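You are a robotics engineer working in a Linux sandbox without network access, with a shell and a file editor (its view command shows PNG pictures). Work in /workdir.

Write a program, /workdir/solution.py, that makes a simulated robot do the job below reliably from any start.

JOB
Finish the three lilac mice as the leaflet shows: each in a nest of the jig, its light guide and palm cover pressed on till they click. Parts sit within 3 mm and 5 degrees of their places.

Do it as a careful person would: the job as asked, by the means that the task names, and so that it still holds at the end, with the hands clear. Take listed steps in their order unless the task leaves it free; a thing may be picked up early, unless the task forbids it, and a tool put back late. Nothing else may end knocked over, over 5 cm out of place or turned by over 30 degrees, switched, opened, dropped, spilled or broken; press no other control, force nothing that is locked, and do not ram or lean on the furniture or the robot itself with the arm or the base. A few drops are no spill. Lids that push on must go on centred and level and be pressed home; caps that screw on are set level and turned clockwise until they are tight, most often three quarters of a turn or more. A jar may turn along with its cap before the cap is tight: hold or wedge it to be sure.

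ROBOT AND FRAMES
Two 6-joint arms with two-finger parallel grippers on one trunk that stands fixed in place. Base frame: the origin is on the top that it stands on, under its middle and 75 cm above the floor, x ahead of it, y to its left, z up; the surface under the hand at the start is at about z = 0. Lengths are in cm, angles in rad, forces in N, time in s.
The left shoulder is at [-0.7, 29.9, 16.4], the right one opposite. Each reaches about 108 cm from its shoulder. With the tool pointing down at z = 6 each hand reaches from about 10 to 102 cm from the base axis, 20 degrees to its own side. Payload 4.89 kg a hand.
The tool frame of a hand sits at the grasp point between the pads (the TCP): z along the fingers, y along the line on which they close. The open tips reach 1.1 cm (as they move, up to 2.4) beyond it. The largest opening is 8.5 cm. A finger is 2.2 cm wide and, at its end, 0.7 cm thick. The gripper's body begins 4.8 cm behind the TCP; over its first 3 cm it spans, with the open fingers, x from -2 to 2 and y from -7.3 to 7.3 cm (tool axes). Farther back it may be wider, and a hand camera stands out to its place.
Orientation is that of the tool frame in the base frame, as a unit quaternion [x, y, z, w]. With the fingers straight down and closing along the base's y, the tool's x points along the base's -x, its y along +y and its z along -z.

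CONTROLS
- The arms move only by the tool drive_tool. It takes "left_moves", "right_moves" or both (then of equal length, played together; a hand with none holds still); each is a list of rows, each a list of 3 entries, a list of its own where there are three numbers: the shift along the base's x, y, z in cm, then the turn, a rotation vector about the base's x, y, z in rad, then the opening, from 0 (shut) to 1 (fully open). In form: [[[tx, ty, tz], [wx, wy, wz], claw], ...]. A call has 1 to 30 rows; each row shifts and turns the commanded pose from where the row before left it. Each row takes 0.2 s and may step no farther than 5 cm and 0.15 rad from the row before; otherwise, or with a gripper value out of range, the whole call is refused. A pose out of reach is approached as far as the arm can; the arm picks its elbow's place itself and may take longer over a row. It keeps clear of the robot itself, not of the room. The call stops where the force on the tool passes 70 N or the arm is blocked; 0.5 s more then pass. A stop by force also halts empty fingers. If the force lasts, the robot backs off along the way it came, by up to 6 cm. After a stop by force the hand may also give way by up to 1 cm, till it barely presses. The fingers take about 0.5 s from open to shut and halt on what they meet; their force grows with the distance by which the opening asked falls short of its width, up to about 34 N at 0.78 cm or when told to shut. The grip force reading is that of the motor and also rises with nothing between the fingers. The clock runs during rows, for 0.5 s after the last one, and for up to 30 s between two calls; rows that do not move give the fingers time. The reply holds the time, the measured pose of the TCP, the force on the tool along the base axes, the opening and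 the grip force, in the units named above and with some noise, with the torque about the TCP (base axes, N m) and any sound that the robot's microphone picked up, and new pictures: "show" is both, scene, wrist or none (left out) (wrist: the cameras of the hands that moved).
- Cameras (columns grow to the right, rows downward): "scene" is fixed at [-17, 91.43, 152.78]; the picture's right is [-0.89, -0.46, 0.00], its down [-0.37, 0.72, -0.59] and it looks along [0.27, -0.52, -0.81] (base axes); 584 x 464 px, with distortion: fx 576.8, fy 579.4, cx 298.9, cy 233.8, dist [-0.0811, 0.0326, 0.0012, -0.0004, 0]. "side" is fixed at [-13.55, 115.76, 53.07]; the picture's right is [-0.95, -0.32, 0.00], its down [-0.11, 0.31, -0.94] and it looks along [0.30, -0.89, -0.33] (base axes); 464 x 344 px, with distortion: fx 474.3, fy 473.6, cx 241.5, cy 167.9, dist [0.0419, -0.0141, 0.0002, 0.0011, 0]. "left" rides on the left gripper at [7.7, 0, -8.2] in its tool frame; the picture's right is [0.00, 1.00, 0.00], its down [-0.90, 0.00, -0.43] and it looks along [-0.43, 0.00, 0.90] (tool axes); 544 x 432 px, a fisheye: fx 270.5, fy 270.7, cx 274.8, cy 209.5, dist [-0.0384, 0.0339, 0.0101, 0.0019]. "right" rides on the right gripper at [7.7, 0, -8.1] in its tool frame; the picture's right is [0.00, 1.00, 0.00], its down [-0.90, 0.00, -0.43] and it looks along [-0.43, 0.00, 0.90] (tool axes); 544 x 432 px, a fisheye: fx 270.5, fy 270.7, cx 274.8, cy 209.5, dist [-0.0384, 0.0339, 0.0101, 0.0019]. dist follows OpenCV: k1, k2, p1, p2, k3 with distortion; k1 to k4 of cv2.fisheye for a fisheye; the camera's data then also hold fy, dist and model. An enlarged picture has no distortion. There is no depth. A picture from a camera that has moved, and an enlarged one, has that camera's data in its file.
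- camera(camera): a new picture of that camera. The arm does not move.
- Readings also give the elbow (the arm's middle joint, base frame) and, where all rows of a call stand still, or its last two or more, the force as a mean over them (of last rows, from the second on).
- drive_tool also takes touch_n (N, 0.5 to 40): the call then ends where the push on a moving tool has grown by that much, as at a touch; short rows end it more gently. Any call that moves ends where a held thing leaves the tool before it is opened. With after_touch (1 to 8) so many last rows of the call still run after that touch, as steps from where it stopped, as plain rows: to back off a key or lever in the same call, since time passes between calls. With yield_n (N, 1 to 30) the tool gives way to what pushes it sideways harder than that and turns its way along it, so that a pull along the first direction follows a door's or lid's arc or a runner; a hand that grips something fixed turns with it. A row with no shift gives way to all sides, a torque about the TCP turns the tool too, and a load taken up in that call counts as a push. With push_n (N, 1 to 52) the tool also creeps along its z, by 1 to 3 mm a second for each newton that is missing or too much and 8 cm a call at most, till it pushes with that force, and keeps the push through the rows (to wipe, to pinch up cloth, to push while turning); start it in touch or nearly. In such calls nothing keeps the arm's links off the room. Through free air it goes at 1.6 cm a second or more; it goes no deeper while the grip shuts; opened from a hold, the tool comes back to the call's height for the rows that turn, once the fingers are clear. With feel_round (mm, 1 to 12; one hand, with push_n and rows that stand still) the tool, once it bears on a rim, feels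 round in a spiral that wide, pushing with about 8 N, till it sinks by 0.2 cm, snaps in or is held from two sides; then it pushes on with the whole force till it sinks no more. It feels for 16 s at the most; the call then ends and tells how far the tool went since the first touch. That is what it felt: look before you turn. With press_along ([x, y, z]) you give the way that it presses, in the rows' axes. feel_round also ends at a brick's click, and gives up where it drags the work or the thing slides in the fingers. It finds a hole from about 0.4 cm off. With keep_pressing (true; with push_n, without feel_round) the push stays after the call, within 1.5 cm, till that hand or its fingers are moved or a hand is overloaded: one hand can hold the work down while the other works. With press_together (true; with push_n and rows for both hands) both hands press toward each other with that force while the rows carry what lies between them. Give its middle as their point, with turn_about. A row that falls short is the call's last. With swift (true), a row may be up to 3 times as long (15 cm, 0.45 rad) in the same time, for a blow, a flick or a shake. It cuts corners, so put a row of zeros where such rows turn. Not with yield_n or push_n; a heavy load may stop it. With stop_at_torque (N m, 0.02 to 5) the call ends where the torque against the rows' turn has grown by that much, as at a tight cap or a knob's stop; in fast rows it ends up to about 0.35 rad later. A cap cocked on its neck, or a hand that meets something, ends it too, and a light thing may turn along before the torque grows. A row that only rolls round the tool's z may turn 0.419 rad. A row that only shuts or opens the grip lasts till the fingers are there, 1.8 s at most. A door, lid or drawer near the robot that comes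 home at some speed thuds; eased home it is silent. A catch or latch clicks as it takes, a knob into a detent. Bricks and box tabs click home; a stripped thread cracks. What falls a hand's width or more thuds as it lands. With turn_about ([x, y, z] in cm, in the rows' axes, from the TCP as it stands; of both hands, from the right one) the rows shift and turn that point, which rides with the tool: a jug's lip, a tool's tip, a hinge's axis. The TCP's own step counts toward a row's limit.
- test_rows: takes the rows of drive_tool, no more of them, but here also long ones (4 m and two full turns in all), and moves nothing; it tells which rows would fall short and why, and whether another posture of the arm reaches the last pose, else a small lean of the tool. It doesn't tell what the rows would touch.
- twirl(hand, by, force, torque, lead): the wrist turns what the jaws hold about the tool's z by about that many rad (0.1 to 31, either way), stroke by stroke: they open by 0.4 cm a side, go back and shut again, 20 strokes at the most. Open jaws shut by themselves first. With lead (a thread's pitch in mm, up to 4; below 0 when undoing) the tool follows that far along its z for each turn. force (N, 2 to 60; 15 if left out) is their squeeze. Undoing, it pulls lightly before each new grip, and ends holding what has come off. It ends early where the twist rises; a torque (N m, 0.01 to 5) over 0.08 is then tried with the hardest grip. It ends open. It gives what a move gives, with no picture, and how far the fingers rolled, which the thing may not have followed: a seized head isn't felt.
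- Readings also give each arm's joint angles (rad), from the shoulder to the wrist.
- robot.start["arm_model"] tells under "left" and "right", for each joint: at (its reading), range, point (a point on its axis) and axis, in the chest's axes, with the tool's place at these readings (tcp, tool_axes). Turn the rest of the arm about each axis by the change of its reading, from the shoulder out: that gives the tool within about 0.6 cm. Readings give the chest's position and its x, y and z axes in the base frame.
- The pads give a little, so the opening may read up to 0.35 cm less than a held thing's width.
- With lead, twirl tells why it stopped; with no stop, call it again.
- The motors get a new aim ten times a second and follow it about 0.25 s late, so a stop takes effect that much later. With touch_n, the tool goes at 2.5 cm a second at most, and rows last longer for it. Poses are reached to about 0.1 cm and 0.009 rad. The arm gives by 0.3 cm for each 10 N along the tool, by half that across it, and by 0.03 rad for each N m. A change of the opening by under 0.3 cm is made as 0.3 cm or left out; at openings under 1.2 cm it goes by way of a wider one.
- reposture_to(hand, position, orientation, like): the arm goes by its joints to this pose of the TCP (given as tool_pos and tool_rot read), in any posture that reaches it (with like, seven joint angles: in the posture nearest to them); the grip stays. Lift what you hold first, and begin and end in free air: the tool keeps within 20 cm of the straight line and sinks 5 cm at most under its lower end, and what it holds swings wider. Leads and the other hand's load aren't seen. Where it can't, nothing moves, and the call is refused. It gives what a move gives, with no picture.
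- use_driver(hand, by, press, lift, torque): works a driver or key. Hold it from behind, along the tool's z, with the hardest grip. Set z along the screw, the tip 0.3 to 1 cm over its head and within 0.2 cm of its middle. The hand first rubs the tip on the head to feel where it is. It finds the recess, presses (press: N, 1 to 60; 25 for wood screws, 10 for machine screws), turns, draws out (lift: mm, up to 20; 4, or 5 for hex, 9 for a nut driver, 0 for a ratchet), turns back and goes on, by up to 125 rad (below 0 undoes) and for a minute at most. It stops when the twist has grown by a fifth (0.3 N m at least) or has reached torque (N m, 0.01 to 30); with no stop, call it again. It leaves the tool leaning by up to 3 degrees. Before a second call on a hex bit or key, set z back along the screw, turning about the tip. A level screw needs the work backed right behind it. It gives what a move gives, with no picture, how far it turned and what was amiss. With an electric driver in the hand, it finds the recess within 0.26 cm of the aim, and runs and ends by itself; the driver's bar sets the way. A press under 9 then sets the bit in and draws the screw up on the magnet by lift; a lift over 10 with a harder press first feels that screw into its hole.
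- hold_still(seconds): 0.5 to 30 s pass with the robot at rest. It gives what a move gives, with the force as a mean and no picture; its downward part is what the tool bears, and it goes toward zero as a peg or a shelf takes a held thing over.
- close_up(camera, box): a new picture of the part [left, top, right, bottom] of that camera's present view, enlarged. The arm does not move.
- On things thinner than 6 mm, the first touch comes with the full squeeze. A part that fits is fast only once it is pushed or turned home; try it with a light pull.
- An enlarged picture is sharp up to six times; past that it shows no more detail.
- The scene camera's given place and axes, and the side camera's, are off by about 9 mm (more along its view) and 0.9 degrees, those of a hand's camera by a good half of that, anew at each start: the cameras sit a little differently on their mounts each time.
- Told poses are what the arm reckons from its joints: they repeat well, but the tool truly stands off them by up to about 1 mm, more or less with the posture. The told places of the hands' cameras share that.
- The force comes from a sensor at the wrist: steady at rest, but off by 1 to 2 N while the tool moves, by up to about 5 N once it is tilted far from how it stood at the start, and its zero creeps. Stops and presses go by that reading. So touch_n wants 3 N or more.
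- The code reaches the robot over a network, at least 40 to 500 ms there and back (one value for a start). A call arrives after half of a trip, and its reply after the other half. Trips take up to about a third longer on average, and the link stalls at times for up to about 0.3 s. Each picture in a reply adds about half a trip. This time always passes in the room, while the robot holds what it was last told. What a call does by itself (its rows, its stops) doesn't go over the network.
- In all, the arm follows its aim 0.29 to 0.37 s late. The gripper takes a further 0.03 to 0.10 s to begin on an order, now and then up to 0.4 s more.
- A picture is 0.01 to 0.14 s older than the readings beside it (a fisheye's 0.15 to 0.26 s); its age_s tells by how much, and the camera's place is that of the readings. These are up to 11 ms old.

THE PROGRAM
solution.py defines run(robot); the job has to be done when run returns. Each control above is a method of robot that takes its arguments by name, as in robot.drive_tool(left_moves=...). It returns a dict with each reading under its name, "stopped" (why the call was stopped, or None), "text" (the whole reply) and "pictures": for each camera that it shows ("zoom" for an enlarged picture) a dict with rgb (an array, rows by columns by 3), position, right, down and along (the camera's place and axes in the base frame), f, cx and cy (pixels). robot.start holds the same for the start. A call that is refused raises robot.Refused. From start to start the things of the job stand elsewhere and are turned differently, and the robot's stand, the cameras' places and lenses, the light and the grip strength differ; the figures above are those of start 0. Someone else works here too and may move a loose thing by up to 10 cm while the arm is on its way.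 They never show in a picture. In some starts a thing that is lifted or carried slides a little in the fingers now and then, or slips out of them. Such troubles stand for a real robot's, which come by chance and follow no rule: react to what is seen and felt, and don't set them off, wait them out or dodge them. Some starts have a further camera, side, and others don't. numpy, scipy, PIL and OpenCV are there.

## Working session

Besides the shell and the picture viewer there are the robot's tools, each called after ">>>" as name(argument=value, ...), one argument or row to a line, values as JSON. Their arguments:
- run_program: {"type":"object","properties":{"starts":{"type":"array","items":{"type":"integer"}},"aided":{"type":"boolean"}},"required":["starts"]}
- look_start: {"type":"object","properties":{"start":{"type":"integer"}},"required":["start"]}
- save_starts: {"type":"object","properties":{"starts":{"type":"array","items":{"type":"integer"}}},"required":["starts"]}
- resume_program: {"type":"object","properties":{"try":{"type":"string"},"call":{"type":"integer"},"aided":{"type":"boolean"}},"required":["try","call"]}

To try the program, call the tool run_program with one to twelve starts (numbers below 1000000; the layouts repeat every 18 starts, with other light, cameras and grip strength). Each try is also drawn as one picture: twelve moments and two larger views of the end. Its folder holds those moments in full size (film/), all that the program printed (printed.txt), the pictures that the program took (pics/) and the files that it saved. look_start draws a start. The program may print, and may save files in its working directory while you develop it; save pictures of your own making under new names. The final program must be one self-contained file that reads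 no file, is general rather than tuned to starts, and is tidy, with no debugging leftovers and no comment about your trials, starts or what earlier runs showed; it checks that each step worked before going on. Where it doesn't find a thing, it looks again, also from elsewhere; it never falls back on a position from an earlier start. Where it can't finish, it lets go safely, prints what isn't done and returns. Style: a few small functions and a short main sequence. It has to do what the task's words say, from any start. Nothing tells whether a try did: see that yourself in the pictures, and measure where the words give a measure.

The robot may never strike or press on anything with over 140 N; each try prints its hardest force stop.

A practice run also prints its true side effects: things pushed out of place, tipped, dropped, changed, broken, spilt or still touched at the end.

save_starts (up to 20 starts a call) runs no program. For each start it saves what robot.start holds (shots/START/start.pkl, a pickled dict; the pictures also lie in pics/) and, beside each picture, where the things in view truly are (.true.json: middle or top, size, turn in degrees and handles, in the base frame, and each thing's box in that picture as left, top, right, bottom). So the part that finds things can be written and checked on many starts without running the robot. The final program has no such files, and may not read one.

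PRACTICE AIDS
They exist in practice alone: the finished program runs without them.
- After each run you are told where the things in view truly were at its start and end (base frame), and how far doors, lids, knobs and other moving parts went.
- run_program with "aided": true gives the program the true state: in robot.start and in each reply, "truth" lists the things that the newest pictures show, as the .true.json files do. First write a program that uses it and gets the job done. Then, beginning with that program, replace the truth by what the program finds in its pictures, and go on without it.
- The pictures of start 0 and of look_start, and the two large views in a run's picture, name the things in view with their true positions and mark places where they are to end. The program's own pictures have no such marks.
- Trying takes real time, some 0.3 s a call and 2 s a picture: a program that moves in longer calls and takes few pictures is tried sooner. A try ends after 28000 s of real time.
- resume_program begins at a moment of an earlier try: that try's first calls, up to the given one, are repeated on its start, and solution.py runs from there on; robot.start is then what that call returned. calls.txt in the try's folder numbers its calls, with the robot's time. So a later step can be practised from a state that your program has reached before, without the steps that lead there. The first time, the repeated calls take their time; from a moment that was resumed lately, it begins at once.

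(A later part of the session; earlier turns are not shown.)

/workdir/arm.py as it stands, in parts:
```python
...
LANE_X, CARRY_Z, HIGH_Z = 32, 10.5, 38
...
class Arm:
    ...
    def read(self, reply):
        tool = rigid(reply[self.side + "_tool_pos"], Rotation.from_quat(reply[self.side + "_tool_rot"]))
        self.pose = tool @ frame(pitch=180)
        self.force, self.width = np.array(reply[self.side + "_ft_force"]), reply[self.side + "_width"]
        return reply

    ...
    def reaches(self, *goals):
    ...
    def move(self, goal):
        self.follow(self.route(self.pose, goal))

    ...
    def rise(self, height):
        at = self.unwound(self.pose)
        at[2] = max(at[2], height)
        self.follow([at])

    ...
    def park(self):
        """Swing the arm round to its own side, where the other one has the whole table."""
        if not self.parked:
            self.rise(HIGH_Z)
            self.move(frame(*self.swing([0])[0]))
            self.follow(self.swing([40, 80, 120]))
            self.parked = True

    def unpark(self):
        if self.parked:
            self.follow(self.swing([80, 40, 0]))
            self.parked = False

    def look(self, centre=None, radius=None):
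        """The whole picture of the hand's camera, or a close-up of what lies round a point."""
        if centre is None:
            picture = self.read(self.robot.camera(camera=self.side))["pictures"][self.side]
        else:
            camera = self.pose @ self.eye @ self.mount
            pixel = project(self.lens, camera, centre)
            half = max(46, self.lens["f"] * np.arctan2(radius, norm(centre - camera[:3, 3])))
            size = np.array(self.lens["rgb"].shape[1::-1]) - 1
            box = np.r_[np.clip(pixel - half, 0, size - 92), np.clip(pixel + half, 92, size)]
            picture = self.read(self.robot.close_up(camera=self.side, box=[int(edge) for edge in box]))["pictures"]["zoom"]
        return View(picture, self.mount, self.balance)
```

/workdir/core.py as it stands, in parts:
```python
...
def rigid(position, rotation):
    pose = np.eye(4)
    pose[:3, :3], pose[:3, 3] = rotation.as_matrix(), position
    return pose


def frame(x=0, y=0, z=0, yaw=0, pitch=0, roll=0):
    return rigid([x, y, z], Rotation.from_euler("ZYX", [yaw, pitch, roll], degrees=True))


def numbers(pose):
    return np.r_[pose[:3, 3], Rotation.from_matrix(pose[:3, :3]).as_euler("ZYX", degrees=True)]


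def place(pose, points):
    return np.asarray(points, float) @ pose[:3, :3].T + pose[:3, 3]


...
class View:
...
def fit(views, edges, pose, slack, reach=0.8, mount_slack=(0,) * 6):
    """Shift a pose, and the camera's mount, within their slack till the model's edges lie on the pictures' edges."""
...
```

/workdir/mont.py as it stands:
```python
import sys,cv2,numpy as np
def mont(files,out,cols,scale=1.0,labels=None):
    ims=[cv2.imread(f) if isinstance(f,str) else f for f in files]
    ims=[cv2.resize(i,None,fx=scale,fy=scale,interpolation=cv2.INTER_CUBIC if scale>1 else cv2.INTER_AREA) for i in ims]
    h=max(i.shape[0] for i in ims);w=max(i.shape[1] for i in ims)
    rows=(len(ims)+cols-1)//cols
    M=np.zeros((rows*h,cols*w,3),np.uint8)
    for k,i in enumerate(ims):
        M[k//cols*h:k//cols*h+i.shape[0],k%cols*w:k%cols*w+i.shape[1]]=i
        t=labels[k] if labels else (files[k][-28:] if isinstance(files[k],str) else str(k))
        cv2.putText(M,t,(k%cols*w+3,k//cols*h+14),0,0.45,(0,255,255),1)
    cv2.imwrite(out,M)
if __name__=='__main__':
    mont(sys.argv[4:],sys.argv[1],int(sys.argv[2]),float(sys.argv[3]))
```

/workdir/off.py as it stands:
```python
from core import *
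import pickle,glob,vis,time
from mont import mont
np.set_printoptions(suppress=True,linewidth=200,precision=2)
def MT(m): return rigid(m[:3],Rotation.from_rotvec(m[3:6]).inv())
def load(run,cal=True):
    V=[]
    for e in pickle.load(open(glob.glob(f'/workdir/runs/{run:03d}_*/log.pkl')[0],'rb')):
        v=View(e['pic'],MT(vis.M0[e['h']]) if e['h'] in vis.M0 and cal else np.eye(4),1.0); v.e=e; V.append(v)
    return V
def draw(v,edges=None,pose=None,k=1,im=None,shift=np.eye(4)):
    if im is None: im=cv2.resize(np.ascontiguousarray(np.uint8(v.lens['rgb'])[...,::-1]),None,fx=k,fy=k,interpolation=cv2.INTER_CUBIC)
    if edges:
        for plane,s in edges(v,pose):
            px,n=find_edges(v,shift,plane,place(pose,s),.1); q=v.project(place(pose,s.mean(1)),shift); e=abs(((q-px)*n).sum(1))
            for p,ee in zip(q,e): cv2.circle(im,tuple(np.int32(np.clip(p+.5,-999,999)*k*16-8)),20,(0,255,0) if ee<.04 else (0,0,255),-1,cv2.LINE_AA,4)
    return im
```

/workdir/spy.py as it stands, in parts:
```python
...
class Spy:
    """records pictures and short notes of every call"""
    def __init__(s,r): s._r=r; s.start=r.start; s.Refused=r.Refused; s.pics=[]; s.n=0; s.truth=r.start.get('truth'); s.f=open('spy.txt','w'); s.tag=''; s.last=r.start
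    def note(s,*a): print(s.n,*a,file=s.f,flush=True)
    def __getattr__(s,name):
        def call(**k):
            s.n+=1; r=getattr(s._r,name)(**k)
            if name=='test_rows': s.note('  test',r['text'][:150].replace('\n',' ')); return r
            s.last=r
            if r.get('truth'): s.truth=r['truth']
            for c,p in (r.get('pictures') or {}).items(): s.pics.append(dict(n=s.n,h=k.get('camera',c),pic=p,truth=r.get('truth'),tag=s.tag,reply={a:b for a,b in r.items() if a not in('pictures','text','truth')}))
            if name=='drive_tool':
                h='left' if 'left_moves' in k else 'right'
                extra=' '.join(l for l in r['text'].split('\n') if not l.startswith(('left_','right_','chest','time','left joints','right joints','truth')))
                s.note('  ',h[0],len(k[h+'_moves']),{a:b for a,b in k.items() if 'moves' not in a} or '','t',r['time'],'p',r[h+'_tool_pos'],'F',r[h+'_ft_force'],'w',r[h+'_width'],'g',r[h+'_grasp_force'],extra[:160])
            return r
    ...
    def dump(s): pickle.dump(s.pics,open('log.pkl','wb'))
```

>>> run_program(
  starts=[18,19,20,21,22,23,24,25,26],
  aided=true,
)

```text
start 18: the program crashed; ended at 23 s after 7 calls; force stops 0; side effects: none; picture: runs/017_start18/film.png
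truly, at the start (base frame, cm): bare lilac mouse middle [26.8, 18.0, 1.9], turned -22.0 degrees; bare lilac mouse middle [42.2, 19.2, 1.9], turned -19.0 degrees; bare lilac mouse middle [23.6, 35.3, 1.9], turned 176.0 degrees; pink light guide middle [28.8, -33.8, 1.6], turned -90.0 degrees; lilac palm cover middle [28.0, -43.6, 1.6], turned -89.0 degrees; pink light guide middle [37.0, -33.8, 1.6], turned -90.0 degrees; lilac palm cover middle [36.7, -42.6, 1.6], turned -92.0 degrees; pink light guide middle [45.2, -33.8, 1.6], turned -90.0 degrees; lilac palm cover middle [45.7, -42.6, 1.6], turned -82.0 degrees; left mouse button middle [43.1, 16.1, 2.7], turned to -0.0 degrees (shut 0.0, open 1.0); scroll wheel middle [41.1, 16.0, 2.4], turned to -0.0 degrees (shut 0.0, open 360.0); yellow speed button middle [41.9, 18.3, 3.4], slid to -0.0 (shut 0.0, open 0.1); right mouse button middle [39.6, 17.3, 2.7], turned to -0.0 degrees (shut 0.0, open 1.0); left mouse button middle [27.5, 14.9, 2.7], turned to -0.0 degrees (shut 0.0, open 1.0); yellow thumb button middle [44.7, 17.0, 2.2], slid to -0.0 (shut 0.0, open 0.1); leaflet middle [65.3, -10.2, 13.3], turned -90.0 degrees
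truly, at the end (base frame, cm): bare lilac mouse middle [26.8, 18.0, 1.9], turned -22.0 degrees; bare lilac mouse middle [42.2, 19.2, 1.9], turned -19.0 degrees; bare lilac mouse middle [23.6, 35.3, 1.9], turned 176.0 degrees; pink light guide middle [28.8, -33.8, 1.6], turned -90.0 degrees; lilac palm cover middle [28.0, -43.6, 1.6], turned -89.0 degrees; pink light guide middle [37.0, -33.8, 1.6], turned -90.0 degrees; lilac palm cover middle [36.7, -42.6, 1.6], turned -92.0 degrees; pink light guide middle [45.2, -33.8, 1.6], turned -90.0 degrees; lilac palm cover middle [45.7, -42.6, 1.6], turned -82.0 degrees; left mouse button middle [27.5, 14.9, 2.7], turned to -0.0 degrees (shut 0.0, open 1.0); scroll wheel middle [25.5, 14.8, 2.4], turned to -0.0 degrees (shut 0.0, open 360.0); yellow thumb button middle [29.2, 15.7, 2.2], slid to -0.0 (shut 0.0, open 0.1); yellow speed button middle [26.4, 17.1, 3.4], slid to -0.0 (shut 0.0, open 0.1); right mouse button middle [24.1, 16.2, 2.7], turned to -0.0 degrees (shut 0.0, open 1.0); scroll wheel middle [41.1, 16.0, 2.4], turned to -0.0 degrees (shut 0.0, open 360.0); right mouse button middle [39.6, 17.3, 2.7], turned to -0.0 degrees (shut 0.0, open 1.0)
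truly, parts that move: left mouse button turns from 0 (shut) to 1 (open) degrees: -0 at the start, -0 to -0 on the way, -0 at the end; scroll wheel turns from 0 (shut) to 360 (open) degrees: -0 at the start, -0 to -0 on the way, -0 at the end; yellow speed button slides from 0 (shut) to 1 (open) mm: -0 at the start, -0 to -0 on the way, -0 at the end; right mouse button turns from 0 (shut) to 1 (open) degrees: -0 at the start, -0 to -0 on the way, -0 at the end; left mouse button turns from 0 (shut) to 1 (open) degrees: -0 at the start, -0 to -0 on the way, -0 at the end; yellow thumb button slides from 0 (shut) to 1 (open) mm: -0 at the start, -0 to -0 on the way, -0 at the end; right mouse button turns from 0 (shut) to 1 (open) degrees: -0 at the start, -0 to -0 on the way, -0 at the end; left mouse button turns from 0 (shut) to 1 (open) degrees: -0 at the start, -0 to -0 on the way, -0 at the end
Traceback (most recent call last):
  File "solution.py", line 9, in run
    for y in(-8,-35): Q.move(frame(32,y,38,0,25)); R.tag='survey'; Q.look()
                                                                   ~~~~~~^^
  File "/workdir/main.py", line 301, in look
    picture = self.read(self.robot.camera(camera=self.side))["pictures"][self.side]
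              ~~~~~~~~~^^^^^^^^^^^^^^^^^^^^^^^^^^^^^^^^^^^^^
  File "/workdir/main.py", line 209, in read
    tool = rigid(reply[self.side + "_tool_pos"], Rotation.from_quat(reply[self.side + "_tool_rot"]))
                 ~~~~~^^^^^^^^^^^^^^^^^^^^^^^^^
KeyError: 'right_tool_pos'

start 19: the program crashed; ended at 27 s after 7 calls; force stops 0; side effects: none; picture: runs/017_start19/film.png
truly, at the start (base frame, cm): bare lilac mouse middle [31.9, 17.0, 1.9], turned -62.0 degrees; bare lilac mouse middle [18.2, 31.6, 1.9], turned 66.0 degrees; bare lilac mouse middle [37.8, 37.4, 1.9], turned 176.0 degrees; pink light guide middle [23.8, -28.8, 1.6], turned -90.0 degrees; lilac palm cover middle [24.6, -37.3, 1.6], turned -87.0 degrees; pink light guide middle [32.0, -28.8, 1.6], turned -90.0 degrees; lilac palm cover middle [31.9, -37.4, 1.6], turned -93.0 degrees; pink light guide middle [40.2, -28.8, 1.6], turned -90.0 degrees; lilac palm cover middle [39.4, -38.0, 1.6], turned -83.0 degrees; leaflet middle [58.0, -9.9, 13.3], turned -82.0 degrees; brass weight middle [38.0, -75.0, 0.8], turned -90.0 degrees; yellow scroll wheel middle [31.0, -74.5, 1.8], turned -90.0 degrees; yellow thumb button middle [32.3, 13.7, 2.2], slid to -0.0 (shut 0.0, open 0.1); yellow speed button middle [31.1, 16.5, 3.4], slid to -0.0 (shut 0.0, open 0.1); left mouse button middle [30.4, 14.1, 2.7], turned to -0.0 degrees (shut 0.0, open 1.0); scroll wheel middle [28.9, 15.3, 2.4], turned to -0.0 degrees (shut 0.0, open 360.0)
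truly, at the end (base frame, cm): bare lilac mouse middle [31.9, 17.0, 1.9], turned -62.0 degrees; bare lilac mouse middle [18.2, 31.6, 1.9], turned 66.0 degrees; bare lilac mouse middle [37.8, 37.4, 1.9], turned 176.0 degrees; pink light guide middle [23.8, -28.8, 1.6], turned -90.0 degrees; lilac palm cover middle [24.6, -37.3, 1.6], turned -87.0 degrees; pink light guide middle [32.0, -28.8, 1.6], turned -90.0 degrees; lilac palm cover middle [31.9, -37.4, 1.6], turned -93.0 degrees; pink light guide middle [40.2, -28.8, 1.6], turned -90.0 degrees; lilac palm cover middle [39.4, -38.0, 1.6], turned -83.0 degrees; leaflet middle [58.0, -9.9, 13.3], turned -82.0 degrees; left mouse button middle [30.4, 14.1, 2.7], turned to -0.0 degrees (shut 0.0, open 1.0); yellow thumb button middle [32.3, 13.7, 2.2], slid to -0.0 (shut 0.0, open 0.1); yellow speed button middle [31.1, 16.5, 3.4], slid to -0.0 (shut 0.0, open 0.1); scroll wheel middle [28.9, 15.3, 2.4], turned to -0.0 degrees (shut 0.0, open 360.0); right mouse button middle [28.7, 17.3, 2.7], turned to -0.0 degrees (shut 0.0, open 1.0)
truly, parts that move: yellow thumb button slides from 0 (shut) to 1 (open) mm: -0 at the start, -0 to -0 on the way, -0 at the end; yellow speed button slides from 0 (shut) to 1 (open) mm: -0 at the start, -0 to -0 on the way, -0 at the end; left mouse button turns from 0 (shut) to 1 (open) degrees: -0 at the start, -0 to -0 on the way, -0 at the end; scroll wheel turns from 0 (shut) to 360 (open) degrees: -0 at the start, -0 to -0 on the way, -0 at the end; right mouse button turns from 0 (shut) to 1 (open) degrees: -0 at the start, -0 to -0 on the way, -0 at the end; left mouse button turns from 0 (shut) to 1 (open) degrees: -0 at the start, -0 to -0 on the way, -0 at the end; left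 mouse button turns from 0 (shut) to 1 (open) degrees: -0 at the start, -0 to -0 on the way, -0 at the end
Traceback (most recent call last):
  File "solution.py", line 9, in run
    for y in(-8,-35): Q.move(frame(32,y,38,0,25)); R.tag='survey'; Q.look()
                                                                   ~~~~~~^^
  File "/workdir/main.py", line 301, in look
    picture = self.read(self.robot.camera(camera=self.side))["pictures"][self.side]
              ~~~~~~~~~^^^^^^^^^^^^^^^^^^^^^^^^^^^^^^^^^^^^^
  File "/workdir/main.py", line 209, in read
    tool = rigid(reply[self.side + "_tool_pos"], Rotation.from_quat(reply[self.side + "_tool_rot"]))
                 ~~~~~^^^^^^^^^^^^^^^^^^^^^^^^^
KeyError: 'right_tool_pos'

start 20: the program crashed; ended at 25 s after 7 calls; force stops 0; side effects: none; picture: runs/017_start20/film.png
truly, at the start (base frame, cm): bare lilac mouse middle [13.8, 1.0, 1.9], turned -28.0 degrees; bare lilac mouse middle [30.1, 35.3, 1.9], turned -69.0 degrees; bare lilac mouse middle [49.9, 48.2, 1.9], turned 154.0 degrees; pink light guide middle [28.8, -23.8, 1.6], turned -90.0 degrees; lilac palm cover middle [29.3, -33.8, 1.6], turned -95.0 degrees; pink light guide middle [37.0, -23.8, 1.6], turned -90.0 degrees; lilac palm cover middle [36.9, -34.3, 1.6], turned -87.0 degrees; pink light guide middle [45.2, -23.8, 1.6], turned -90.0 degrees; lilac palm cover middle [45.9, -33.3, 1.6], turned -92.0 degrees; leaflet middle [65.5, -10.6, 13.3], turned -96.0 degrees; brass weight middle [43.0, -70.0, 0.8], turned -90.0 degrees; yellow scroll wheel middle [36.0, -69.5, 1.8], turned -90.0 degrees
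truly, at the end (base frame, cm): bare lilac mouse middle [13.8, 1.0, 1.9], turned -28.0 degrees; bare lilac mouse middle [30.1, 35.3, 1.9], turned -69.0 degrees; bare lilac mouse middle [49.9, 48.2, 1.9], turned 154.0 degrees; pink light guide middle [28.8, -23.8, 1.6], turned -90.0 degrees; lilac palm cover middle [29.3, -33.8, 1.6], turned -95.0 degrees; pink light guide middle [37.0, -23.8, 1.6], turned -90.0 degrees; lilac palm cover middle [36.9, -34.3, 1.6], turned -87.0 degrees; pink light guide middle [45.2, -23.8, 1.6], turned -90.0 degrees; lilac palm cover middle [45.9, -33.3, 1.6], turned -92.0 degrees; left mouse button middle [14.2, -2.2, 2.7], turned to -0.0 degrees (shut 0.0, open 1.0); yellow speed button middle [13.4, 0.2, 3.4], slid to -0.0 (shut 0.0, open 0.1); scroll wheel middle [12.2, -2.0, 2.4], turned to -0.0 degrees (shut 0.0, open 360.0); right mouse button middle [10.9, -0.4, 2.7], turned to -0.0 degrees (shut 0.0, open 1.0); leaflet middle [65.5, -10.6, 13.3], turned -96.0 degrees
truly, parts that move: yellow speed button slides from 0 (shut) to 1 (open) mm: -0 at the start, -0 to -0 on the way, -0 at the end; left mouse button turns from 0 (shut) to 1 (open) degrees: -0 at the start, -0 to -0 on the way, -0 at the end; right mouse button turns from 0 (shut) to 1 (open) degrees: -0 at the start, -0 to -0 on the way, -0 at the end; yellow thumb button slides from 0 (shut) to 1 (open) mm: -0 at the start, -0 to -0 on the way, -0 at the end; scroll wheel turns from 0 (shut) to 360 (open) degrees: -0 at the start, -0 to -0 on the way, -0 at the end
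Traceback (most recent call last):
  File "solution.py", line 9, in run
    for y in(-8,-35): Q.move(frame(32,y,38,0,25)); R.tag='survey'; Q.look()
                                                                   ~~~~~~^^
  File "/workdir/main.py", line 301, in look
    picture = self.read(self.robot.camera(camera=self.side))["pictures"][self.side]
              ~~~~~~~~~^^^^^^^^^^^^^^^^^^^^^^^^^^^^^^^^^^^^^
  File "/workdir/main.py", line 209, in read
    tool = rigid(reply[self.side + "_tool_pos"], Rotation.from_quat(reply[self.side + "_tool_rot"]))
                 ~~~~~^^^^^^^^^^^^^^^^^^^^^^^^^
KeyError: 'right_tool_pos'

start 21: the program crashed; ended at 25 s after 7 calls; force stops 0; side effects: none; picture: runs/017_start21/film.png
truly, at the start (base frame, cm): bare lilac mouse middle [21.3, 15.9, 1.9], turned -54.0 degrees; bare lilac mouse middle [24.4, 29.7, 1.9], turned -86.0 degrees; bare lilac mouse middle [44.5, 42.4, 1.9], turned -91.0 degrees; pink light guide middle [23.8, -28.8, 1.6], turned -90.0 degrees; lilac palm cover middle [23.7, -39.3, 1.6], turned -95.0 degrees; pink light guide middle [32.0, -28.8, 1.6], turned -90.0 degrees; lilac palm cover middle [32.2, -39.0, 1.6], turned -92.0 degrees; pink light guide middle [40.2, -28.8, 1.6], turned -90.0 degrees; lilac palm cover middle [40.5, -38.0, 1.6], turned -76.0 degrees; leaflet middle [55.9, 6.8, 13.3], turned -90.0 degrees; brass weight middle [38.0, -75.0, 0.8], turned -90.0 degrees; yellow scroll wheel middle [31.0, -74.5, 1.8], turned -90.0 degrees; blue click switch middle [24.5, -73.5, 1.6], turned -90.0 degrees; yellow thumb button middle [43.2, 39.3, 2.2], slid to -0.0 (shut 0.0, open 0.1); green circuit board middle [31.6, -84.2, 2.1], turned -90.0 degrees; left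 mouse button middle [41.8, 40.6, 2.7], turned to -0.0 degrees (shut 0.0, open 1.0)
truly, at the end (base frame, cm): bare lilac mouse middle [21.3, 15.9, 1.9], turned -54.0 degrees; bare lilac mouse middle [24.4, 29.7, 1.9], turned -86.0 degrees; bare lilac mouse middle [44.5, 42.4, 1.9], turned -91.0 degrees; pink light guide middle [23.8, -28.8, 1.6], turned -90.0 degrees; lilac palm cover middle [23.7, -39.3, 1.6], turned -95.0 degrees; pink light guide middle [32.0, -28.8, 1.6], turned -90.0 degrees; lilac palm cover middle [32.2, -39.0, 1.6], turned -92.0 degrees; pink light guide middle [40.2, -28.8, 1.6], turned -90.0 degrees; lilac palm cover middle [40.5, -38.0, 1.6], turned -76.0 degrees; leaflet middle [55.9, 6.8, 13.3], turned -90.0 degrees; left mouse button middle [20.2, 12.8, 2.7], turned to -0.0 degrees (shut 0.0, open 1.0); yellow speed button middle [20.5, 15.3, 3.4], slid to -0.0 (shut 0.0, open 0.1); scroll wheel middle [18.5, 13.8, 2.4], turned to -0.0 degrees (shut 0.0, open 360.0); right mouse button middle [18.1, 15.8, 2.7], turned to -0.0 degrees (shut 0.0, open 1.0)
truly, parts that move: yellow thumb button slides from 0 (shut) to 1 (open) mm: -0 at the start, -0 to -0 on the way, -0 at the end; left mouse button turns from 0 (shut) to 1 (open) degrees: -0 at the start, -0 to -0 on the way, -0 at the end; yellow speed button slides from 0 (shut) to 1 (open) mm: -0 at the start, -0 to -0 on the way, -0 at the end; right mouse button turns from 0 (shut) to 1 (open) degrees: -0 at the start, -0 to -0 on the way, -0 at the end; scroll wheel turns from 0 (shut) to 360 (open) degrees: -0 at the start, -0 to -0 on the way, -0 at the end; right mouse button turns from 0 (shut) to 1 (open) degrees: -0 at the start, -0 to -0 on the way, -0 at the end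; right mouse button turns from 0 (shut) to 1 (open) degrees: -0 at the start, -0 to -0 on the way, -0 at the end
Traceback (most recent call last):
  File "solution.py", line 9, in run
    for y in(-8,-35): Q.move(frame(32,y,38,0,25)); R.tag='survey'; Q.look()
                                                                   ~~~~~~^^
  File "/workdir/main.py", line 301, in look
    picture = self.read(self.robot.camera(camera=self.side))["pictures"][self.side]
              ~~~~~~~~~^^^^^^^^^^^^^^^^^^^^^^^^^^^^^^^^^^^^^
  File "/workdir/main.py", line 209, in read
    tool = rigid(reply[self.side + "_tool_pos"], Rotation.from_quat(reply[self.side + "_tool_rot"]))
                 ~~~~~^^^^^^^^^^^^^^^^^^^^^^^^^
KeyError: 'right_tool_pos'

start 22: the program crashed; ended at 24 s after 7 calls; force stops 0; side effects: none; picture: runs/017_start22/film.png
truly, at the start (base frame, cm): bare lilac mouse middle [30.3, 33.0, 1.9], turned -107.0 degrees; bare lilac mouse middle [13.9, 3.5, 1.9], turned 29.0 degrees; bare lilac mouse middle [38.4, 47.7, 1.9], turned -143.0 degrees; pink light guide middle [28.8, -23.8, 1.6], turned -90.0 degrees; lilac palm cover middle [28.7, -34.3, 1.6], turned -95.0 degrees; pink light guide middle [37.0, -23.8, 1.6], turned -90.0 degrees; lilac palm cover middle [36.8, -34.5, 1.6], turned -89.0 degrees; pink light guide middle [45.2, -23.8, 1.6], turned -90.0 degrees; lilac palm cover middle [44.5, -33.2, 1.6], turned -87.0 degrees; leaflet middle [65.6, 0.2, 13.3], turned -88.0 degrees; yellow speed button middle [29.4, 33.2, 3.4], slid to -0.0 (shut 0.0, open 0.1); yellow thumb button middle [28.2, 30.4, 2.2], slid to -0.0 (shut 0.0, open 0.1); left mouse button middle [27.2, 32.0, 2.7], turned to -0.0 degrees (shut 0.0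, open 1.0); right mouse button middle [28.3, 35.5, 2.7], turned to -0.0 degrees (shut 0.0, open 1.0); scroll wheel middle [27.0, 34.0, 2.4], turned to -0.0 degrees (shut 0.0, open 360.0)
truly, at the end (base frame, cm): bare lilac mouse middle [30.3, 33.0, 1.9], turned -107.0 degrees; bare lilac mouse middle [13.9, 3.5, 1.9], turned 29.0 degrees; bare lilac mouse middle [38.4, 47.7, 1.9], turned -143.0 degrees; pink light guide middle [28.8, -23.8, 1.6], turned -90.0 degrees; lilac palm cover middle [28.7, -34.3, 1.6], turned -95.0 degrees; pink light guide middle [37.0, -23.8, 1.6], turned -90.0 degrees; lilac palm cover middle [36.8, -34.5, 1.6], turned -89.0 degrees; pink light guide middle [45.2, -23.8, 1.6], turned -90.0 degrees; lilac palm cover middle [44.5, -33.2, 1.6], turned -87.0 degrees; left mouse button middle [16.8, 2.0, 2.7], turned to -0.0 degrees (shut 0.0, open 1.0); scroll wheel middle [15.6, 0.4, 2.4], turned to -0.0 degrees (shut 0.0, open 360.0); yellow speed button middle [14.4, 2.6, 3.4], slid to -0.0 (shut 0.0, open 0.1); right mouse button middle [13.6, 0.3, 2.7], turned to -0.0 degrees (shut 0.0, open 1.0)
truly, parts that move: yellow speed button slides from 0 (shut) to 1 (open) mm: -0 at the start, -0 to -0 on the way, -0 at the end; yellow thumb button slides from 0 (shut) to 1 (open) mm: -0 at the start, -0 to -0 on the way, -0 at the end; left mouse button turns from 0 (shut) to 1 (open) degrees: -0 at the start, -0 to -0 on the way, -0 at the end; right mouse button turns from 0 (shut) to 1 (open) degrees: -0 at the start, -0 to -0 on the way, -0 at the end; scroll wheel turns from 0 (shut) to 360 (open) degrees: -0 at the start, -0 to -0 on the way, -0 at the end; right mouse button turns from 0 (shut) to 1 (open) degrees: -0 at the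 start, -0 to -0 on the way, -0 at the end; right mouse button turns from 0 (shut) to 1 (open) degrees: -0 at the start, -0 to -0 on the way, -0 at the end
Traceback (most recent call last):
  File "solution.py", line 9, in run
    for y in(-8,-35): Q.move(frame(32,y,38,0,25)); R.tag='survey'; Q.look()
                                                                   ~~~~~~^^
  File "/workdir/main.py", line 301, in look
    picture = self.read(self.robot.camera(camera=self.side))["pictures"][self.side]
              ~~~~~~~~~^^^^^^^^^^^^^^^^^^^^^^^^^^^^^^^^^^^^^
  File "/workdir/main.py", line 209, in read
    tool = rigid(reply[self.side + "_tool_pos"], Rotation.from_quat(reply[self.side + "_tool_rot"]))
                 ~~~~~^^^^^^^^^^^^^^^^^^^^^^^^^
KeyError: 'right_tool_pos'

start 23: the program crashed; ended at 24 s after 7 calls; force stops 0; side effects: none; picture: runs/017_start23/film.png
truly, at the start (base frame, cm): bare lilac mouse middle [23.6, 20.2, 1.9], turned 101.0 degrees; bare lilac mouse middle [48.1, 22.2, 1.9], turned -77.0 degrees; bare lilac mouse middle [29.8, 38.5, 1.9], turned -84.0 degrees; pink light guide middle [23.8, -23.8, 1.6], turned -90.0 degrees; lilac palm cover middle [22.5, -34.0, 1.6], turned -95.0 degrees; pink light guide middle [32.0, -23.8, 1.6], turned -90.0 degrees; lilac palm cover middle [32.5, -33.3, 1.6], turned -87.0 degrees; pink light guide middle [40.2, -23.8, 1.6], turned -90.0 degrees; lilac palm cover middle [40.7, -34.1, 1.6], turned -83.0 degrees; leaflet middle [59.1, -6.7, 13.3], turned -95.0 degrees; yellow speed button middle [47.1, 22.0, 3.4], slid to -0.0 (shut 0.0, open 0.1); yellow thumb button middle [47.5, 18.9, 2.2], slid to -0.0 (shut 0.0, open 0.1); left mouse button middle [45.9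, 19.8, 2.7], turned to -0.0 degrees (shut 0.0, open 1.0); scroll wheel middle [44.7, 21.4, 2.4], turned to -0.0 degrees (shut 0.0, open 360.0); right mouse button middle [45.1, 23.4, 2.7], turned to -0.0 degrees (shut 0.0, open 1.0); right mouse button middle [26.5, 18.9, 2.7], turned to -0.0 degrees (shut 0.0, open 1.0)
truly, at the end (base frame, cm): bare lilac mouse middle [23.6, 20.2, 1.9], turned 101.0 degrees; bare lilac mouse middle [48.1, 22.2, 1.9], turned -77.0 degrees; bare lilac mouse middle [29.8, 38.5, 1.9], turned -84.0 degrees; pink light guide middle [23.8, -23.8, 1.6], turned -90.0 degrees; lilac palm cover middle [22.5, -34.0, 1.6], turned -95.0 degrees; pink light guide middle [32.0, -23.8, 1.6], turned -90.0 degrees; lilac palm cover middle [32.5, -33.3, 1.6], turned -87.0 degrees; pink light guide middle [40.2, -23.8, 1.6], turned -90.0 degrees; lilac palm cover middle [40.7, -34.1, 1.6], turned -83.0 degrees; leaflet middle [59.1, -6.7, 13.3], turned -95.0 degrees; right mouse button middle [26.5, 18.9, 2.7], turned to -0.0 degrees (shut 0.0, open 1.0)
truly, parts that move: yellow speed button slides from 0 (shut) to 1 (open) mm: -0 at the start, -0 to -0 on the way, -0 at the end; yellow thumb button slides from 0 (shut) to 1 (open) mm: -0 at the start, -0 to -0 on the way, -0 at the end; left mouse button turns from 0 (shut) to 1 (open) degrees: -0 at the start, -0 to -0 on the way, -0 at the end; scroll wheel turns from 0 (shut) to 360 (open) degrees: -0 at the start, -0 to -0 on the way, -0 at the end; right mouse button turns from 0 (shut) to 1 (open) degrees: -0 at the start, -0 to -0 on the way, -0 at the end; right mouse button turns from 0 (shut) to 1 (open) degrees: -0 at the start, -0 to -0 on the way, -0 at the end; right mouse button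 turns from 0 (shut) to 1 (open) degrees: -0 at the start, -0 to -0 on the way, -0 at the end; right mouse button turns from 0 (shut) to 1 (open) degrees: -0 at the start, -0 to -0 on the way, -0 at the end
Traceback (most recent call last):
  File "solution.py", line 9, in run
    for y in(-8,-35): Q.move(frame(32,y,38,0,25)); R.tag='survey'; Q.look()
                                                                   ~~~~~~^^
  File "/workdir/main.py", line 301, in look
    picture = self.read(self.robot.camera(camera=self.side))["pictures"][self.side]
              ~~~~~~~~~^^^^^^^^^^^^^^^^^^^^^^^^^^^^^^^^^^^^^
  File "/workdir/main.py", line 209, in read
    tool = rigid(reply[self.side + "_tool_pos"], Rotation.from_quat(reply[self.side + "_tool_rot"]))
                 ~~~~~^^^^^^^^^^^^^^^^^^^^^^^^^
KeyError: 'right_tool_pos'

start 24: the program crashed; ended at 26 s after 8 calls; force stops 0; side effects: none; picture: runs/017_start24/film.png
truly, at the start (base frame, cm): bare lilac mouse middle [21.1, 11.2, 1.9], turned -70.0 degrees; bare lilac mouse middle [43.5, 16.3, 1.9], turned 135.0 degrees; bare lilac mouse middle [21.5, 36.8, 1.9], turned -147.0 degrees; pink light guide middle [28.8, -33.8, 1.6], turned -90.0 degrees; lilac palm cover middle [27.8, -44.0, 1.6], turned -95.0 degrees; pink light guide middle [37.0, -33.8, 1.6], turned -90.0 degrees; lilac palm cover middle [37.1, -43.4, 1.6], turned -79.0 degrees; pink light guide middle [45.2, -33.8, 1.6], turned -90.0 degrees; lilac palm cover middle [45.2, -43.1, 1.6], turned -90.0 degrees; leaflet middle [64.4, 3.4, 13.3], turned -91.0 degrees; right mouse button middle [46.7, 17.0, 2.7], turned to -0.0 degrees (shut 0.0, open 1.0); yellow speed button middle [44.2, 17.0, 3.4], slid to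 -0.0 (shut 0.0, open 0.1); scroll wheel middle [46.0, 18.8, 2.4], turned to -0.0 degrees (shut 0.0, open 360.0); left mouse button middle [44.1, 19.5, 2.7], turned to -0.0 degrees (shut 0.0, open 1.0); brass weight middle [43.0, -80.0, 0.8], turned -90.0 degrees; yellow scroll wheel middle [36.0, -79.5, 1.8], turned -90.0 degrees
truly, at the end (base frame, cm): bare lilac mouse middle [21.1, 11.2, 1.9], turned -70.0 degrees; bare lilac mouse middle [43.5, 16.3, 1.9], turned 135.0 degrees; bare lilac mouse middle [21.5, 36.8, 1.9], turned -147.0 degrees; pink light guide middle [28.8, -33.8, 1.6], turned -90.0 degrees; lilac palm cover middle [27.8, -44.0, 1.6], turned -95.0 degrees; pink light guide middle [37.0, -33.8, 1.6], turned -90.0 degrees; lilac palm cover middle [37.1, -43.4, 1.6], turned -79.0 degrees; pink light guide middle [45.2, -33.8, 1.6], turned -90.0 degrees; lilac palm cover middle [45.2, -43.1, 1.6], turned -90.0 degrees; left mouse button middle [19.2, 8.5, 2.7], turned to -0.0 degrees (shut 0.0, open 1.0); yellow speed button middle [20.2, 10.8, 3.4], slid to -0.0 (shut 0.0, open 0.1); scroll wheel middle [17.8, 10.0, 2.4], turned to -0.0 degrees (shut 0.0, open 360.0); right mouse button middle [17.9, 12.0, 2.7], turned to -0.0 degrees (shut 0.0, open 1.0); yellow speed button middle [44.2, 17.0, 3.4], slid to -0.0 (shut 0.0, open 0.1); leaflet middle [64.4, 3.4, 13.3], turned -91.0 degrees
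truly, parts that move: right mouse button turns from 0 (shut) to 1 (open) degrees: -0 at the start, -0 to -0 on the way, -0 at the end; yellow speed button slides from 0 (shut) to 1 (open) mm: -0 at the start, -0 to -0 on the way, -0 at the end; scroll wheel turns from 0 (shut) to 360 (open) degrees: -0 at the start, -0 to -0 on the way, -0 at the end; left mouse button turns from 0 (shut) to 1 (open) degrees: -0 at the start, -0 to -0 on the way, -0 at the end; left mouse button turns from 0 (shut) to 1 (open) degrees: -0 at the start, -0 to -0 on the way, -0 at the end; right mouse button turns from 0 (shut) to 1 (open) degrees: -0 at the start, -0 to -0 on the way, -0 at the end; right mouse button turns from 0 (shut) to 1 (open) degrees: -0 at the start, -0 to -0 on the way, -0 at the end; left mouse button turns from 0 (shut) to 1 (open) degrees: -0 at the start, -0 to -0 on the way, -0 at the end
Traceback (most recent call last):
  File "solution.py", line 9, in run
    for y in(-8,-35): Q.move(frame(32,y,38,0,25)); R.tag='survey'; Q.look()
                                                                   ~~~~~~^^
  File "/workdir/main.py", line 301, in look
    picture = self.read(self.robot.camera(camera=self.side))["pictures"][self.side]
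              ~~~~~~~~~^^^^^^^^^^^^^^^^^^^^^^^^^^^^^^^^^^^^^
  File "/workdir/main.py", line 209, in read
    tool = rigid(reply[self.side + "_tool_pos"], Rotation.from_quat(reply[self.side + "_tool_rot"]))
                 ~~~~~^^^^^^^^^^^^^^^^^^^^^^^^^
KeyError: 'right_tool_pos'

start 25: the program crashed; ended at 25 s after 7 calls; force stops 0; side effects: none; picture: runs/017_start25/film.png
truly, at the start (base frame, cm): bare lilac mouse middle [26.9, 20.9, 1.9], turned 124.0 degrees; bare lilac mouse middle [53.9, 21.6, 1.9], turned 19.0 degrees; bare lilac mouse middle [23.0, 40.0, 1.9], turned 96.0 degrees; pink light guide middle [23.8, -28.8, 1.6], turned -90.0 degrees; lilac palm cover middle [23.5, -37.1, 1.6], turned -86.0 degrees; pink light guide middle [32.0, -28.8, 1.6], turned -90.0 degrees; lilac palm cover middle [32.9, -37.2, 1.6], turned -89.0 degrees; pink light guide middle [40.2, -28.8, 1.6], turned -90.0 degrees; lilac palm cover middle [40.6, -38.5, 1.6], turned -82.0 degrees; yellow speed button middle [54.2, 20.7, 3.4], slid to -0.0 (shut 0.0, open 0.1); right mouse button middle [53.1, 18.5, 2.7], turned to -0.0 degrees (shut 0.0, open 1.0); leaflet middle [58.7, -10.1, 13.3], turned -81.0 degrees; scroll wheel middle [55.0, 18.3, 2.4], turned to -0.0 degrees (shut 0.0, open 360.0); left mouse button middle [56.5, 19.7, 2.7], turned to -0.0 degrees (shut 0.0, open 1.0); yellow thumb button middle [57.2, 21.4, 2.2], slid to -0.0 (shut 0.0, open 0.1); right mouse button middle [30.1, 20.8, 2.7], turned to -0.0 degrees (shut 0.0, open 1.0)
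truly, at the end (base frame, cm): bare lilac mouse middle [26.9, 20.9, 1.9], turned 124.0 degrees; bare lilac mouse middle [53.9, 21.6, 1.9], turned 19.0 degrees; bare lilac mouse middle [23.0, 40.0, 1.9], turned 96.0 degrees; pink light guide middle [23.8, -28.8, 1.6], turned -90.0 degrees; lilac palm cover middle [23.5, -37.1, 1.6], turned -86.0 degrees; pink light guide middle [32.0, -28.8, 1.6], turned -90.0 degrees; lilac palm cover middle [32.9, -37.2, 1.6], turned -89.0 degrees; pink light guide middle [40.2, -28.8, 1.6], turned -90.0 degrees; lilac palm cover middle [40.6, -38.5, 1.6], turned -82.0 degrees; leaflet middle [58.7, -10.1, 13.3], turned -81.0 degrees
truly, parts that move: yellow speed button slides from 0 (shut) to 1 (open) mm: -0 at the start, -0 to -0 on the way, -0 at the end; right mouse button turns from 0 (shut) to 1 (open) degrees: -0 at the start, -0 to -0 on the way, -0 at the end; scroll wheel turns from 0 (shut) to 360 (open) degrees: -0 at the start, -0 to -0 on the way, -0 at the end; left mouse button turns from 0 (shut) to 1 (open) degrees: -0 at the start, -0 to -0 on the way, -0 at the end; yellow thumb button slides from 0 (shut) to 1 (open) mm: -0 at the start, -0 to -0 on the way, -0 at the end; right mouse button turns from 0 (shut) to 1 (open) degrees: -0 at the start, -0 to -0 on the way, -0 at the end; right mouse button turns from 0 (shut) to 1 (open) degrees: -0 at the start, -0 to -0 on the way, -0 at the end
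Traceback (most recent call last):
  File "solution.py", line 9, in run
    for y in(-8,-35): Q.move(frame(32,y,38,0,25)); R.tag='survey'; Q.look()
                                                                   ~~~~~~^^
  File "/workdir/main.py", line 301, in look
    picture = self.read(self.robot.camera(camera=self.side))["pictures"][self.side]
              ~~~~~~~~~^^^^^^^^^^^^^^^^^^^^^^^^^^^^^^^^^^^^^
  File "/workdir/main.py", line 209, in read
    tool = rigid(reply[self.side + "_tool_pos"], Rotation.from_quat(reply[self.side + "_tool_rot"]))
                 ~~~~~^^^^^^^^^^^^^^^^^^^^^^^^^
KeyError: 'right_tool_pos'

start 26: the program crashed; ended at 21 s after 7 calls; force stops 0; side effects: none; picture: runs/017_start26/film.png
truly, at the start (base frame, cm): bare lilac mouse middle [9.9, 24.9, 1.9], turned -47.0 degrees; bare lilac mouse middle [32.8, 61.5, 1.9], turned -82.0 degrees; bare lilac mouse middle [14.9, 72.9, 1.9], turned -47.0 degrees; pink light guide middle [23.8, 1.2, 1.6], turned -90.0 degrees; lilac palm cover middle [24.1, -8.0, 1.6], turned -93.0 degrees; pink light guide middle [32.0, 1.2, 1.6], turned -90.0 degrees; lilac palm cover middle [31.3, -7.7, 1.6], turned -90.0 degrees; pink light guide middle [40.2, 1.2, 1.6], turned -90.0 degrees; lilac palm cover middle [41.2, -7.2, 1.6], turned -88.0 degrees; leaflet middle [58.0, 24.2, 13.3], turned -88.0 degrees; yellow speed button middle [31.8, 61.3, 3.4], slid to -0.0 (shut 0.0, open 0.1); yellow thumb button middle [32.0, 58.3, 2.2], slid to -0.0 (shut 0.0, open 0.1); left mouse button middle [30.4, 59.3, 2.7], turned to -0.0 degrees (shut 0.0, open 1.0); right mouse button middle [29.9, 62.9, 2.7], turned to -0.0 degrees (shut 0.0, open 1.0); scroll wheel middle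 [29.4, 61.0, 2.4], turned to -0.0 degrees (shut 0.0, open 360.0)
truly, at the end (base frame, cm): bare lilac mouse middle [9.9, 24.9, 1.9], turned -47.0 degrees; bare lilac mouse middle [32.8, 61.5, 1.9], turned -82.0 degrees; bare lilac mouse middle [14.9, 72.9, 1.9], turned -47.0 degrees; pink light guide middle [23.8, 1.2, 1.6], turned -90.0 degrees; lilac palm cover middle [24.1, -8.0, 1.6], turned -93.0 degrees; pink light guide middle [32.0, 1.2, 1.6], turned -90.0 degrees; lilac palm cover middle [31.3, -7.7, 1.6], turned -90.0 degrees; pink light guide middle [40.2, 1.2, 1.6], turned -90.0 degrees; lilac palm cover middle [41.2, -7.2, 1.6], turned -88.0 degrees; right mouse button middle [11.8, 72.4, 2.7], turned to -0.0 degrees (shut 0.0, open 1.0); scroll wheel middle [12.4, 70.5, 2.4], turned to -0.0 degrees (shut 0.0, open 360.0); yellow speed button middle [14.2, 72.2, 3.4], slid to -0.0 (shut 0.0, open 0.1)
truly, parts that move: yellow speed button slides from 0 (shut) to 1 (open) mm: -0 at the start, -0 to -0 on the way, -0 at the end; yellow thumb button slides from 0 (shut) to 1 (open) mm: -0 at the start, -0 to -0 on the way, -0 at the end; left mouse button turns from 0 (shut) to 1 (open) degrees: -0 at the start, -0 to -0 on the way, -0 at the end; right mouse button turns from 0 (shut) to 1 (open) degrees: -0 at the start, -0 to -0 on the way, -0 at the end; scroll wheel turns from 0 (shut) to 360 (open) degrees: -0 at the start, -0 to -0 on the way, -0 at the end
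Traceback (most recent call last):
  File "solution.py", line 9, in run
    for y in(-8,-35): Q.move(frame(32,y,38,0,25)); R.tag='survey'; Q.look()
                                                                   ~~~~~~^^
  File "/workdir/main.py", line 301, in look
    picture = self.read(self.robot.camera(camera=self.side))["pictures"][self.side]
              ~~~~~~~~~^^^^^^^^^^^^^^^^^^^^^^^^^^^^^^^^^^^^^
  File "/workdir/main.py", line 209, in read
    tool = rigid(reply[self.side + "_tool_pos"], Rotation.from_quat(reply[self.side + "_tool_rot"]))
                 ~~~~~^^^^^^^^^^^^^^^^^^^^^^^^^
KeyError: 'right_tool_pos'
```

```bash
cd /workdir; python3 - <<'E'
s=open('arm.py').read()
s=s.replace('self.read(self.robot.camera(camera=self.side))["pictures"]','self.robot.camera(camera=self.side)["pictures"]').replace('self.read(self.robot.close_up(camera=self.side, box=[int(edge) for edge in box]))["pictures"]','self.robot.close_up(camera=self.side, box=[int(edge) for edge in box])["pictures"]')
open('arm.py','w').write(s)
s=open('spy.py').read()
s=s.replace("            s.last=r\n","            if 'left_tool_pos' in r: s.last=r\n").replace("for a,b in r.items() if a not in('pictures','text','truth')","for a,b in s.last.items() if a not in('pictures','text','truth','arm_model')")
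open('spy.py','w').write(s)
E
cat core.py arm.py > main.py
cat > solution.py <<'E'
import sys; sys.path.insert(0,'/workdir')
from main import *
from spy import Spy
def run(robot):
    R=Spy(robot); L,Q=Arm(R,'left'),Arm(R,'right')
    g=[t['centre'] for t in robot.start['truth'] if 'guide' in t['name']]
    def cal(A):
        g=[t['centre'] for t in R.truth if 'guide' in t['name']]; print(g)
        jig=frame(np.mean([c[0] for c in g]),g[0][1]+23.8,1); R.tag='cal'
        for y,h,yaw,pitch in[(0,16,0,25),(0,16,0,-10),(-10,5,0,0),(10,5,0,0),(0,5,0,0),(0,5,90,0),(0,5,-90,0),(0,16,-90,0),(0,16,90,0),(0,7,0,25),(0,7,0,-20),(0,16,0,0)]:
            mark=jig@frame(-2.7,y); pose=mark@frame(0,0,0,yaw,pitch)@frame(z=h)
            if A.reaches(pose): A.move(pose); A.look(mark[:3,3],13 if h>10 else 3)
            else: print('no',y,h,yaw,pitch)
        return jig
    try:
        L.rise(HIGH_Z); Q.rise(HIGH_Z); L.park()
        for y in(-35,-8): Q.move(frame(32,y,38,0,25)); R.tag='survey'; Q.look()
        cal(Q); Q.park(); L.unpark()
        for y in(45,8): L.move(frame(32,y,38,0,25)); R.tag='survey'; L.look()
        cal(L)
    finally: R.dump()
E
```

```text
(no output)
```

>>> run_program(
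  starts=[33],
  aided=true,
)

```text
start 33: the program ran to its end; ended at 190 s after 93 calls; force stops 0; side effects: none; picture: runs/018_start33/film.png
truly, at the start (base frame, cm): bare lilac mouse middle [34.0, 19.2, 1.9], turned -112.0 degrees; bare lilac mouse middle [13.7, 26.8, 1.9], turned 94.0 degrees; bare lilac mouse middle [40.3, 39.0, 1.9], turned -158.0 degrees; pink light guide middle [18.8, -28.8, 1.6], turned -90.0 degrees; lilac palm cover middle [19.2, -39.2, 1.6], turned -94.0 degrees; pink light guide middle [27.0, -28.8, 1.6], turned -90.0 degrees; lilac palm cover middle [27.4, -38.8, 1.6], turned -96.0 degrees; pink light guide middle [35.2, -28.8, 1.6], turned -90.0 degrees; lilac palm cover middle [35.1, -39.3, 1.6], turned -84.0 degrees; leaflet middle [54.0, -2.2, 13.3], turned -92.0 degrees; yellow thumb button middle [31.6, 16.8, 2.2], slid to -0.0 (shut 0.0, open 0.1); yellow speed button middle [33.1, 19.5, 3.4], slid to -0.0 (shut 0.0, open 0.1); left mouse button middle [30.8, 18.5, 2.7], turned to -0.0 degrees (shut 0.0, open 1.0); scroll wheel middle [30.8, 20.5, 2.4], turned to -0.0 degrees (shut 0.0, open 360.0); right mouse button middle [32.2, 21.9, 2.7], turned to -0.0 degrees (shut 0.0, open 1.0); brass weight middle [33.0, -75.0, 0.8], turned -90.0 degrees
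truly, at the end (base frame, cm): bare lilac mouse middle [34.0, 19.2, 1.9], turned -112.0 degrees; bare lilac mouse middle [13.7, 26.8, 1.9], turned 94.0 degrees; bare lilac mouse middle [40.3, 39.0, 1.9], turned -158.0 degrees; pink light guide middle [18.8, -28.8, 1.6], turned -90.0 degrees; lilac palm cover middle [19.2, -39.2, 1.6], turned -94.0 degrees; pink light guide middle [27.0, -28.8, 1.6], turned -90.0 degrees; lilac palm cover middle [27.4, -38.8, 1.6], turned -96.0 degrees; pink light guide middle [35.2, -28.8, 1.6], turned -90.0 degrees; lilac palm cover middle [35.1, -39.3, 1.6], turned -84.0 degrees; left mouse button middle [30.8, 18.5, 2.7], turned to -0.0 degrees (shut 0.0, open 1.0); yellow speed button middle [33.1, 19.5, 3.4], slid to -0.0 (shut 0.0, open 0.1); scroll wheel middle [30.8, 20.5, 2.4], turned to -0.0 degrees (shut 0.0, open 360.0); leaflet middle [54.0, -2.2, 13.3], turned -92.0 degrees; right mouse button middle [32.2, 21.9, 2.7], turned to -0.0 degrees (shut 0.0, open 1.0); right mouse button middle [16.4, 25.1, 2.7], turned to -0.0 degrees (shut 0.0, open 1.0); scroll wheel middle [17.1, 27.0, 2.4], turned to -0.0 degrees (shut 0.0, open 360.0)
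truly, parts that move: yellow thumb button slides from 0 (shut) to 1 (open) mm: -0 at the start, -0 to -0 on the way, -0 at the end; yellow speed button slides from 0 (shut) to 1 (open) mm: -0 at the start, -0 to -0 on the way, -0 at the end; left mouse button turns from 0 (shut) to 1 (open) degrees: -0 at the start, -0 to -0 on the way, -0 at the end; scroll wheel turns from 0 (shut) to 360 (open) degrees: -0 at the start, -0 to -0 on the way, -0 at the end; right mouse button turns from 0 (shut) to 1 (open) degrees: -0 at the start, -0 to -0 on the way, -0 at the end; right mouse button turns from 0 (shut) to 1 (open) degrees: -0 at the start, -0 to -0 on the way, -0 at the end; right mouse button turns from 0 (shut) to 1 (open) degrees: -0 at the start, -0 to -0 on the way, -0 at the end; right mouse button turns from 0 (shut) to 1 (open) degrees: -0 at the start, -0 to -0 on the way, -0 at the end
[[18.8, -28.8, 1.6], [27.0, -28.8, 1.6], [35.2, -28.8, 1.6]]
[[18.8, -28.8, 1.6], [27.0, -28.8, 1.6], [35.2, -28.8, 1.6]]
```

```bash
cd /workdir; cat >> off.py <<'E'
def pics(d):
    L=pickle.load(open(glob.glob(f'/workdir/runs/{d}*/log.pkl')[0],'rb')); V=[]
    for e in L:
        v=View(e['pic'],e.get('mount',np.eye(4)),e.get('balance',1.0)); v.e=e; V.append(v)
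    return V
def hand(v):
    r=v.e['reply']; h=v.e['h']; return rigid(r[h+'_tool_pos'],Rotation.from_quat(r[h+'_tool_rot']))@frame(pitch=180)
E
cat > t.py <<'E'
from off import *
V=pics('018')
mont([draw(v) for v in V if v.e['tag']=='survey']+[draw(v) for v in V if v.e['tag']=='cal'][12:20],'v/a.png',4,.85)
for h in('left','right'):
    W=[v for v in V if v.e['h']==h and v.e['tag']=='cal']
    print(np.std([numbers(inv(hand(v))@v.pose)[:3] for v in W],0)*10)
    for idx in(range(12),[0,1,2,3,5,6],[0,2,3,5,6,9,10],[0,2,3,5,6],[2,3,4,5,6,7,8,11],[0,1,7,8,11]):
        J=frame(27.3,-5.3,1)
        for k in range(2):
            f=fit([W[i] for i in idx],jig_edges,J,[1,1,.15,3,.2,.2],1.2,[.6,.6,.6,.6,.6,.6]); J=f.pose
        # where does a point under the fingertips appear
        cam=inv(hand(W[0]))@W[0].pose
        P=place(cam@inv(f.shift)@inv(cam),[0,0,-3]); print(h,numbers(f.pose),numbers(f.shift),round(f.match,2),P*10)
E
python3 t.py
```

```text
[0.68 0.55 0.25]
left [26.93 -5.09  0.96  0.05 -0.    0.06] [ 0.1   0.28 -0.59  0.28  0.54  0.5 ] 0.61 [  1.06  -2.26 -35.83]
left [26.94 -5.08  0.95  0.06  0.    0.07] [ 0.08  0.25 -0.58  0.28  0.61  0.4 ] 0.56 [  1.08  -2.2  -35.78]
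left [26.94 -5.09  0.91  0.01 -0.02  0.04] [ 0.09  0.21 -0.54  0.33  0.59  0.33] 0.43 [  1.06  -2.25 -35.32]
left [26.94 -5.09  0.87 -0.   -0.02  0.03] [ 0.08  0.17 -0.5   0.35  0.61  0.25] 0.47 [  1.09  -2.18 -34.93]
left [26.94 -5.09  0.91  0.01 -0.01  0.04] [ 0.11  0.26 -0.55  0.33  0.51  0.51] 0.56 [  1.04  -2.24 -35.38]
left [26.93 -5.07  0.96  0.35  0.01  0.01] [ 0.13  0.31 -0.59 -0.02  0.53  0.57] 0.99 [  0.9   -2.62 -35.91]
[0.55 0.58 0.18]
right [26.97 -5.06  1.    0.06  0.    0.05] [ 0.07  0.19 -0.06 -0.03  0.29  0.14] 0.58 [ -1.2   -1.42 -31.21]
right [26.96 -5.05  1.03  0.07  0.02  0.09] [ 0.04  0.24 -0.09 -0.01  0.38  0.27] 0.56 [ -1.28  -1.32 -31.48]
right [26.97 -5.06  1.    0.   -0.01  0.01] [ 0.08  0.19 -0.07  0.07  0.29  0.15] 0.41 [ -1.16  -1.42 -31.27]
right [26.96 -5.05  0.98  0.01 -0.02  0.02] [ 0.05  0.19 -0.06  0.07  0.35  0.13] 0.47 [ -1.17  -1.32 -31.16]
right [26.97 -5.06  0.99  0.02  0.01  0.02] [ 0.11  0.2  -0.05  0.02  0.14  0.15] 0.54 [ -1.27  -1.43 -31.07]
right [26.97 -5.05  1.01  0.2   0.01  0.04] [ 0.1   0.16 -0.07 -0.18  0.25  0.07] 0.98 [ -1.02  -1.68 -31.23]
```

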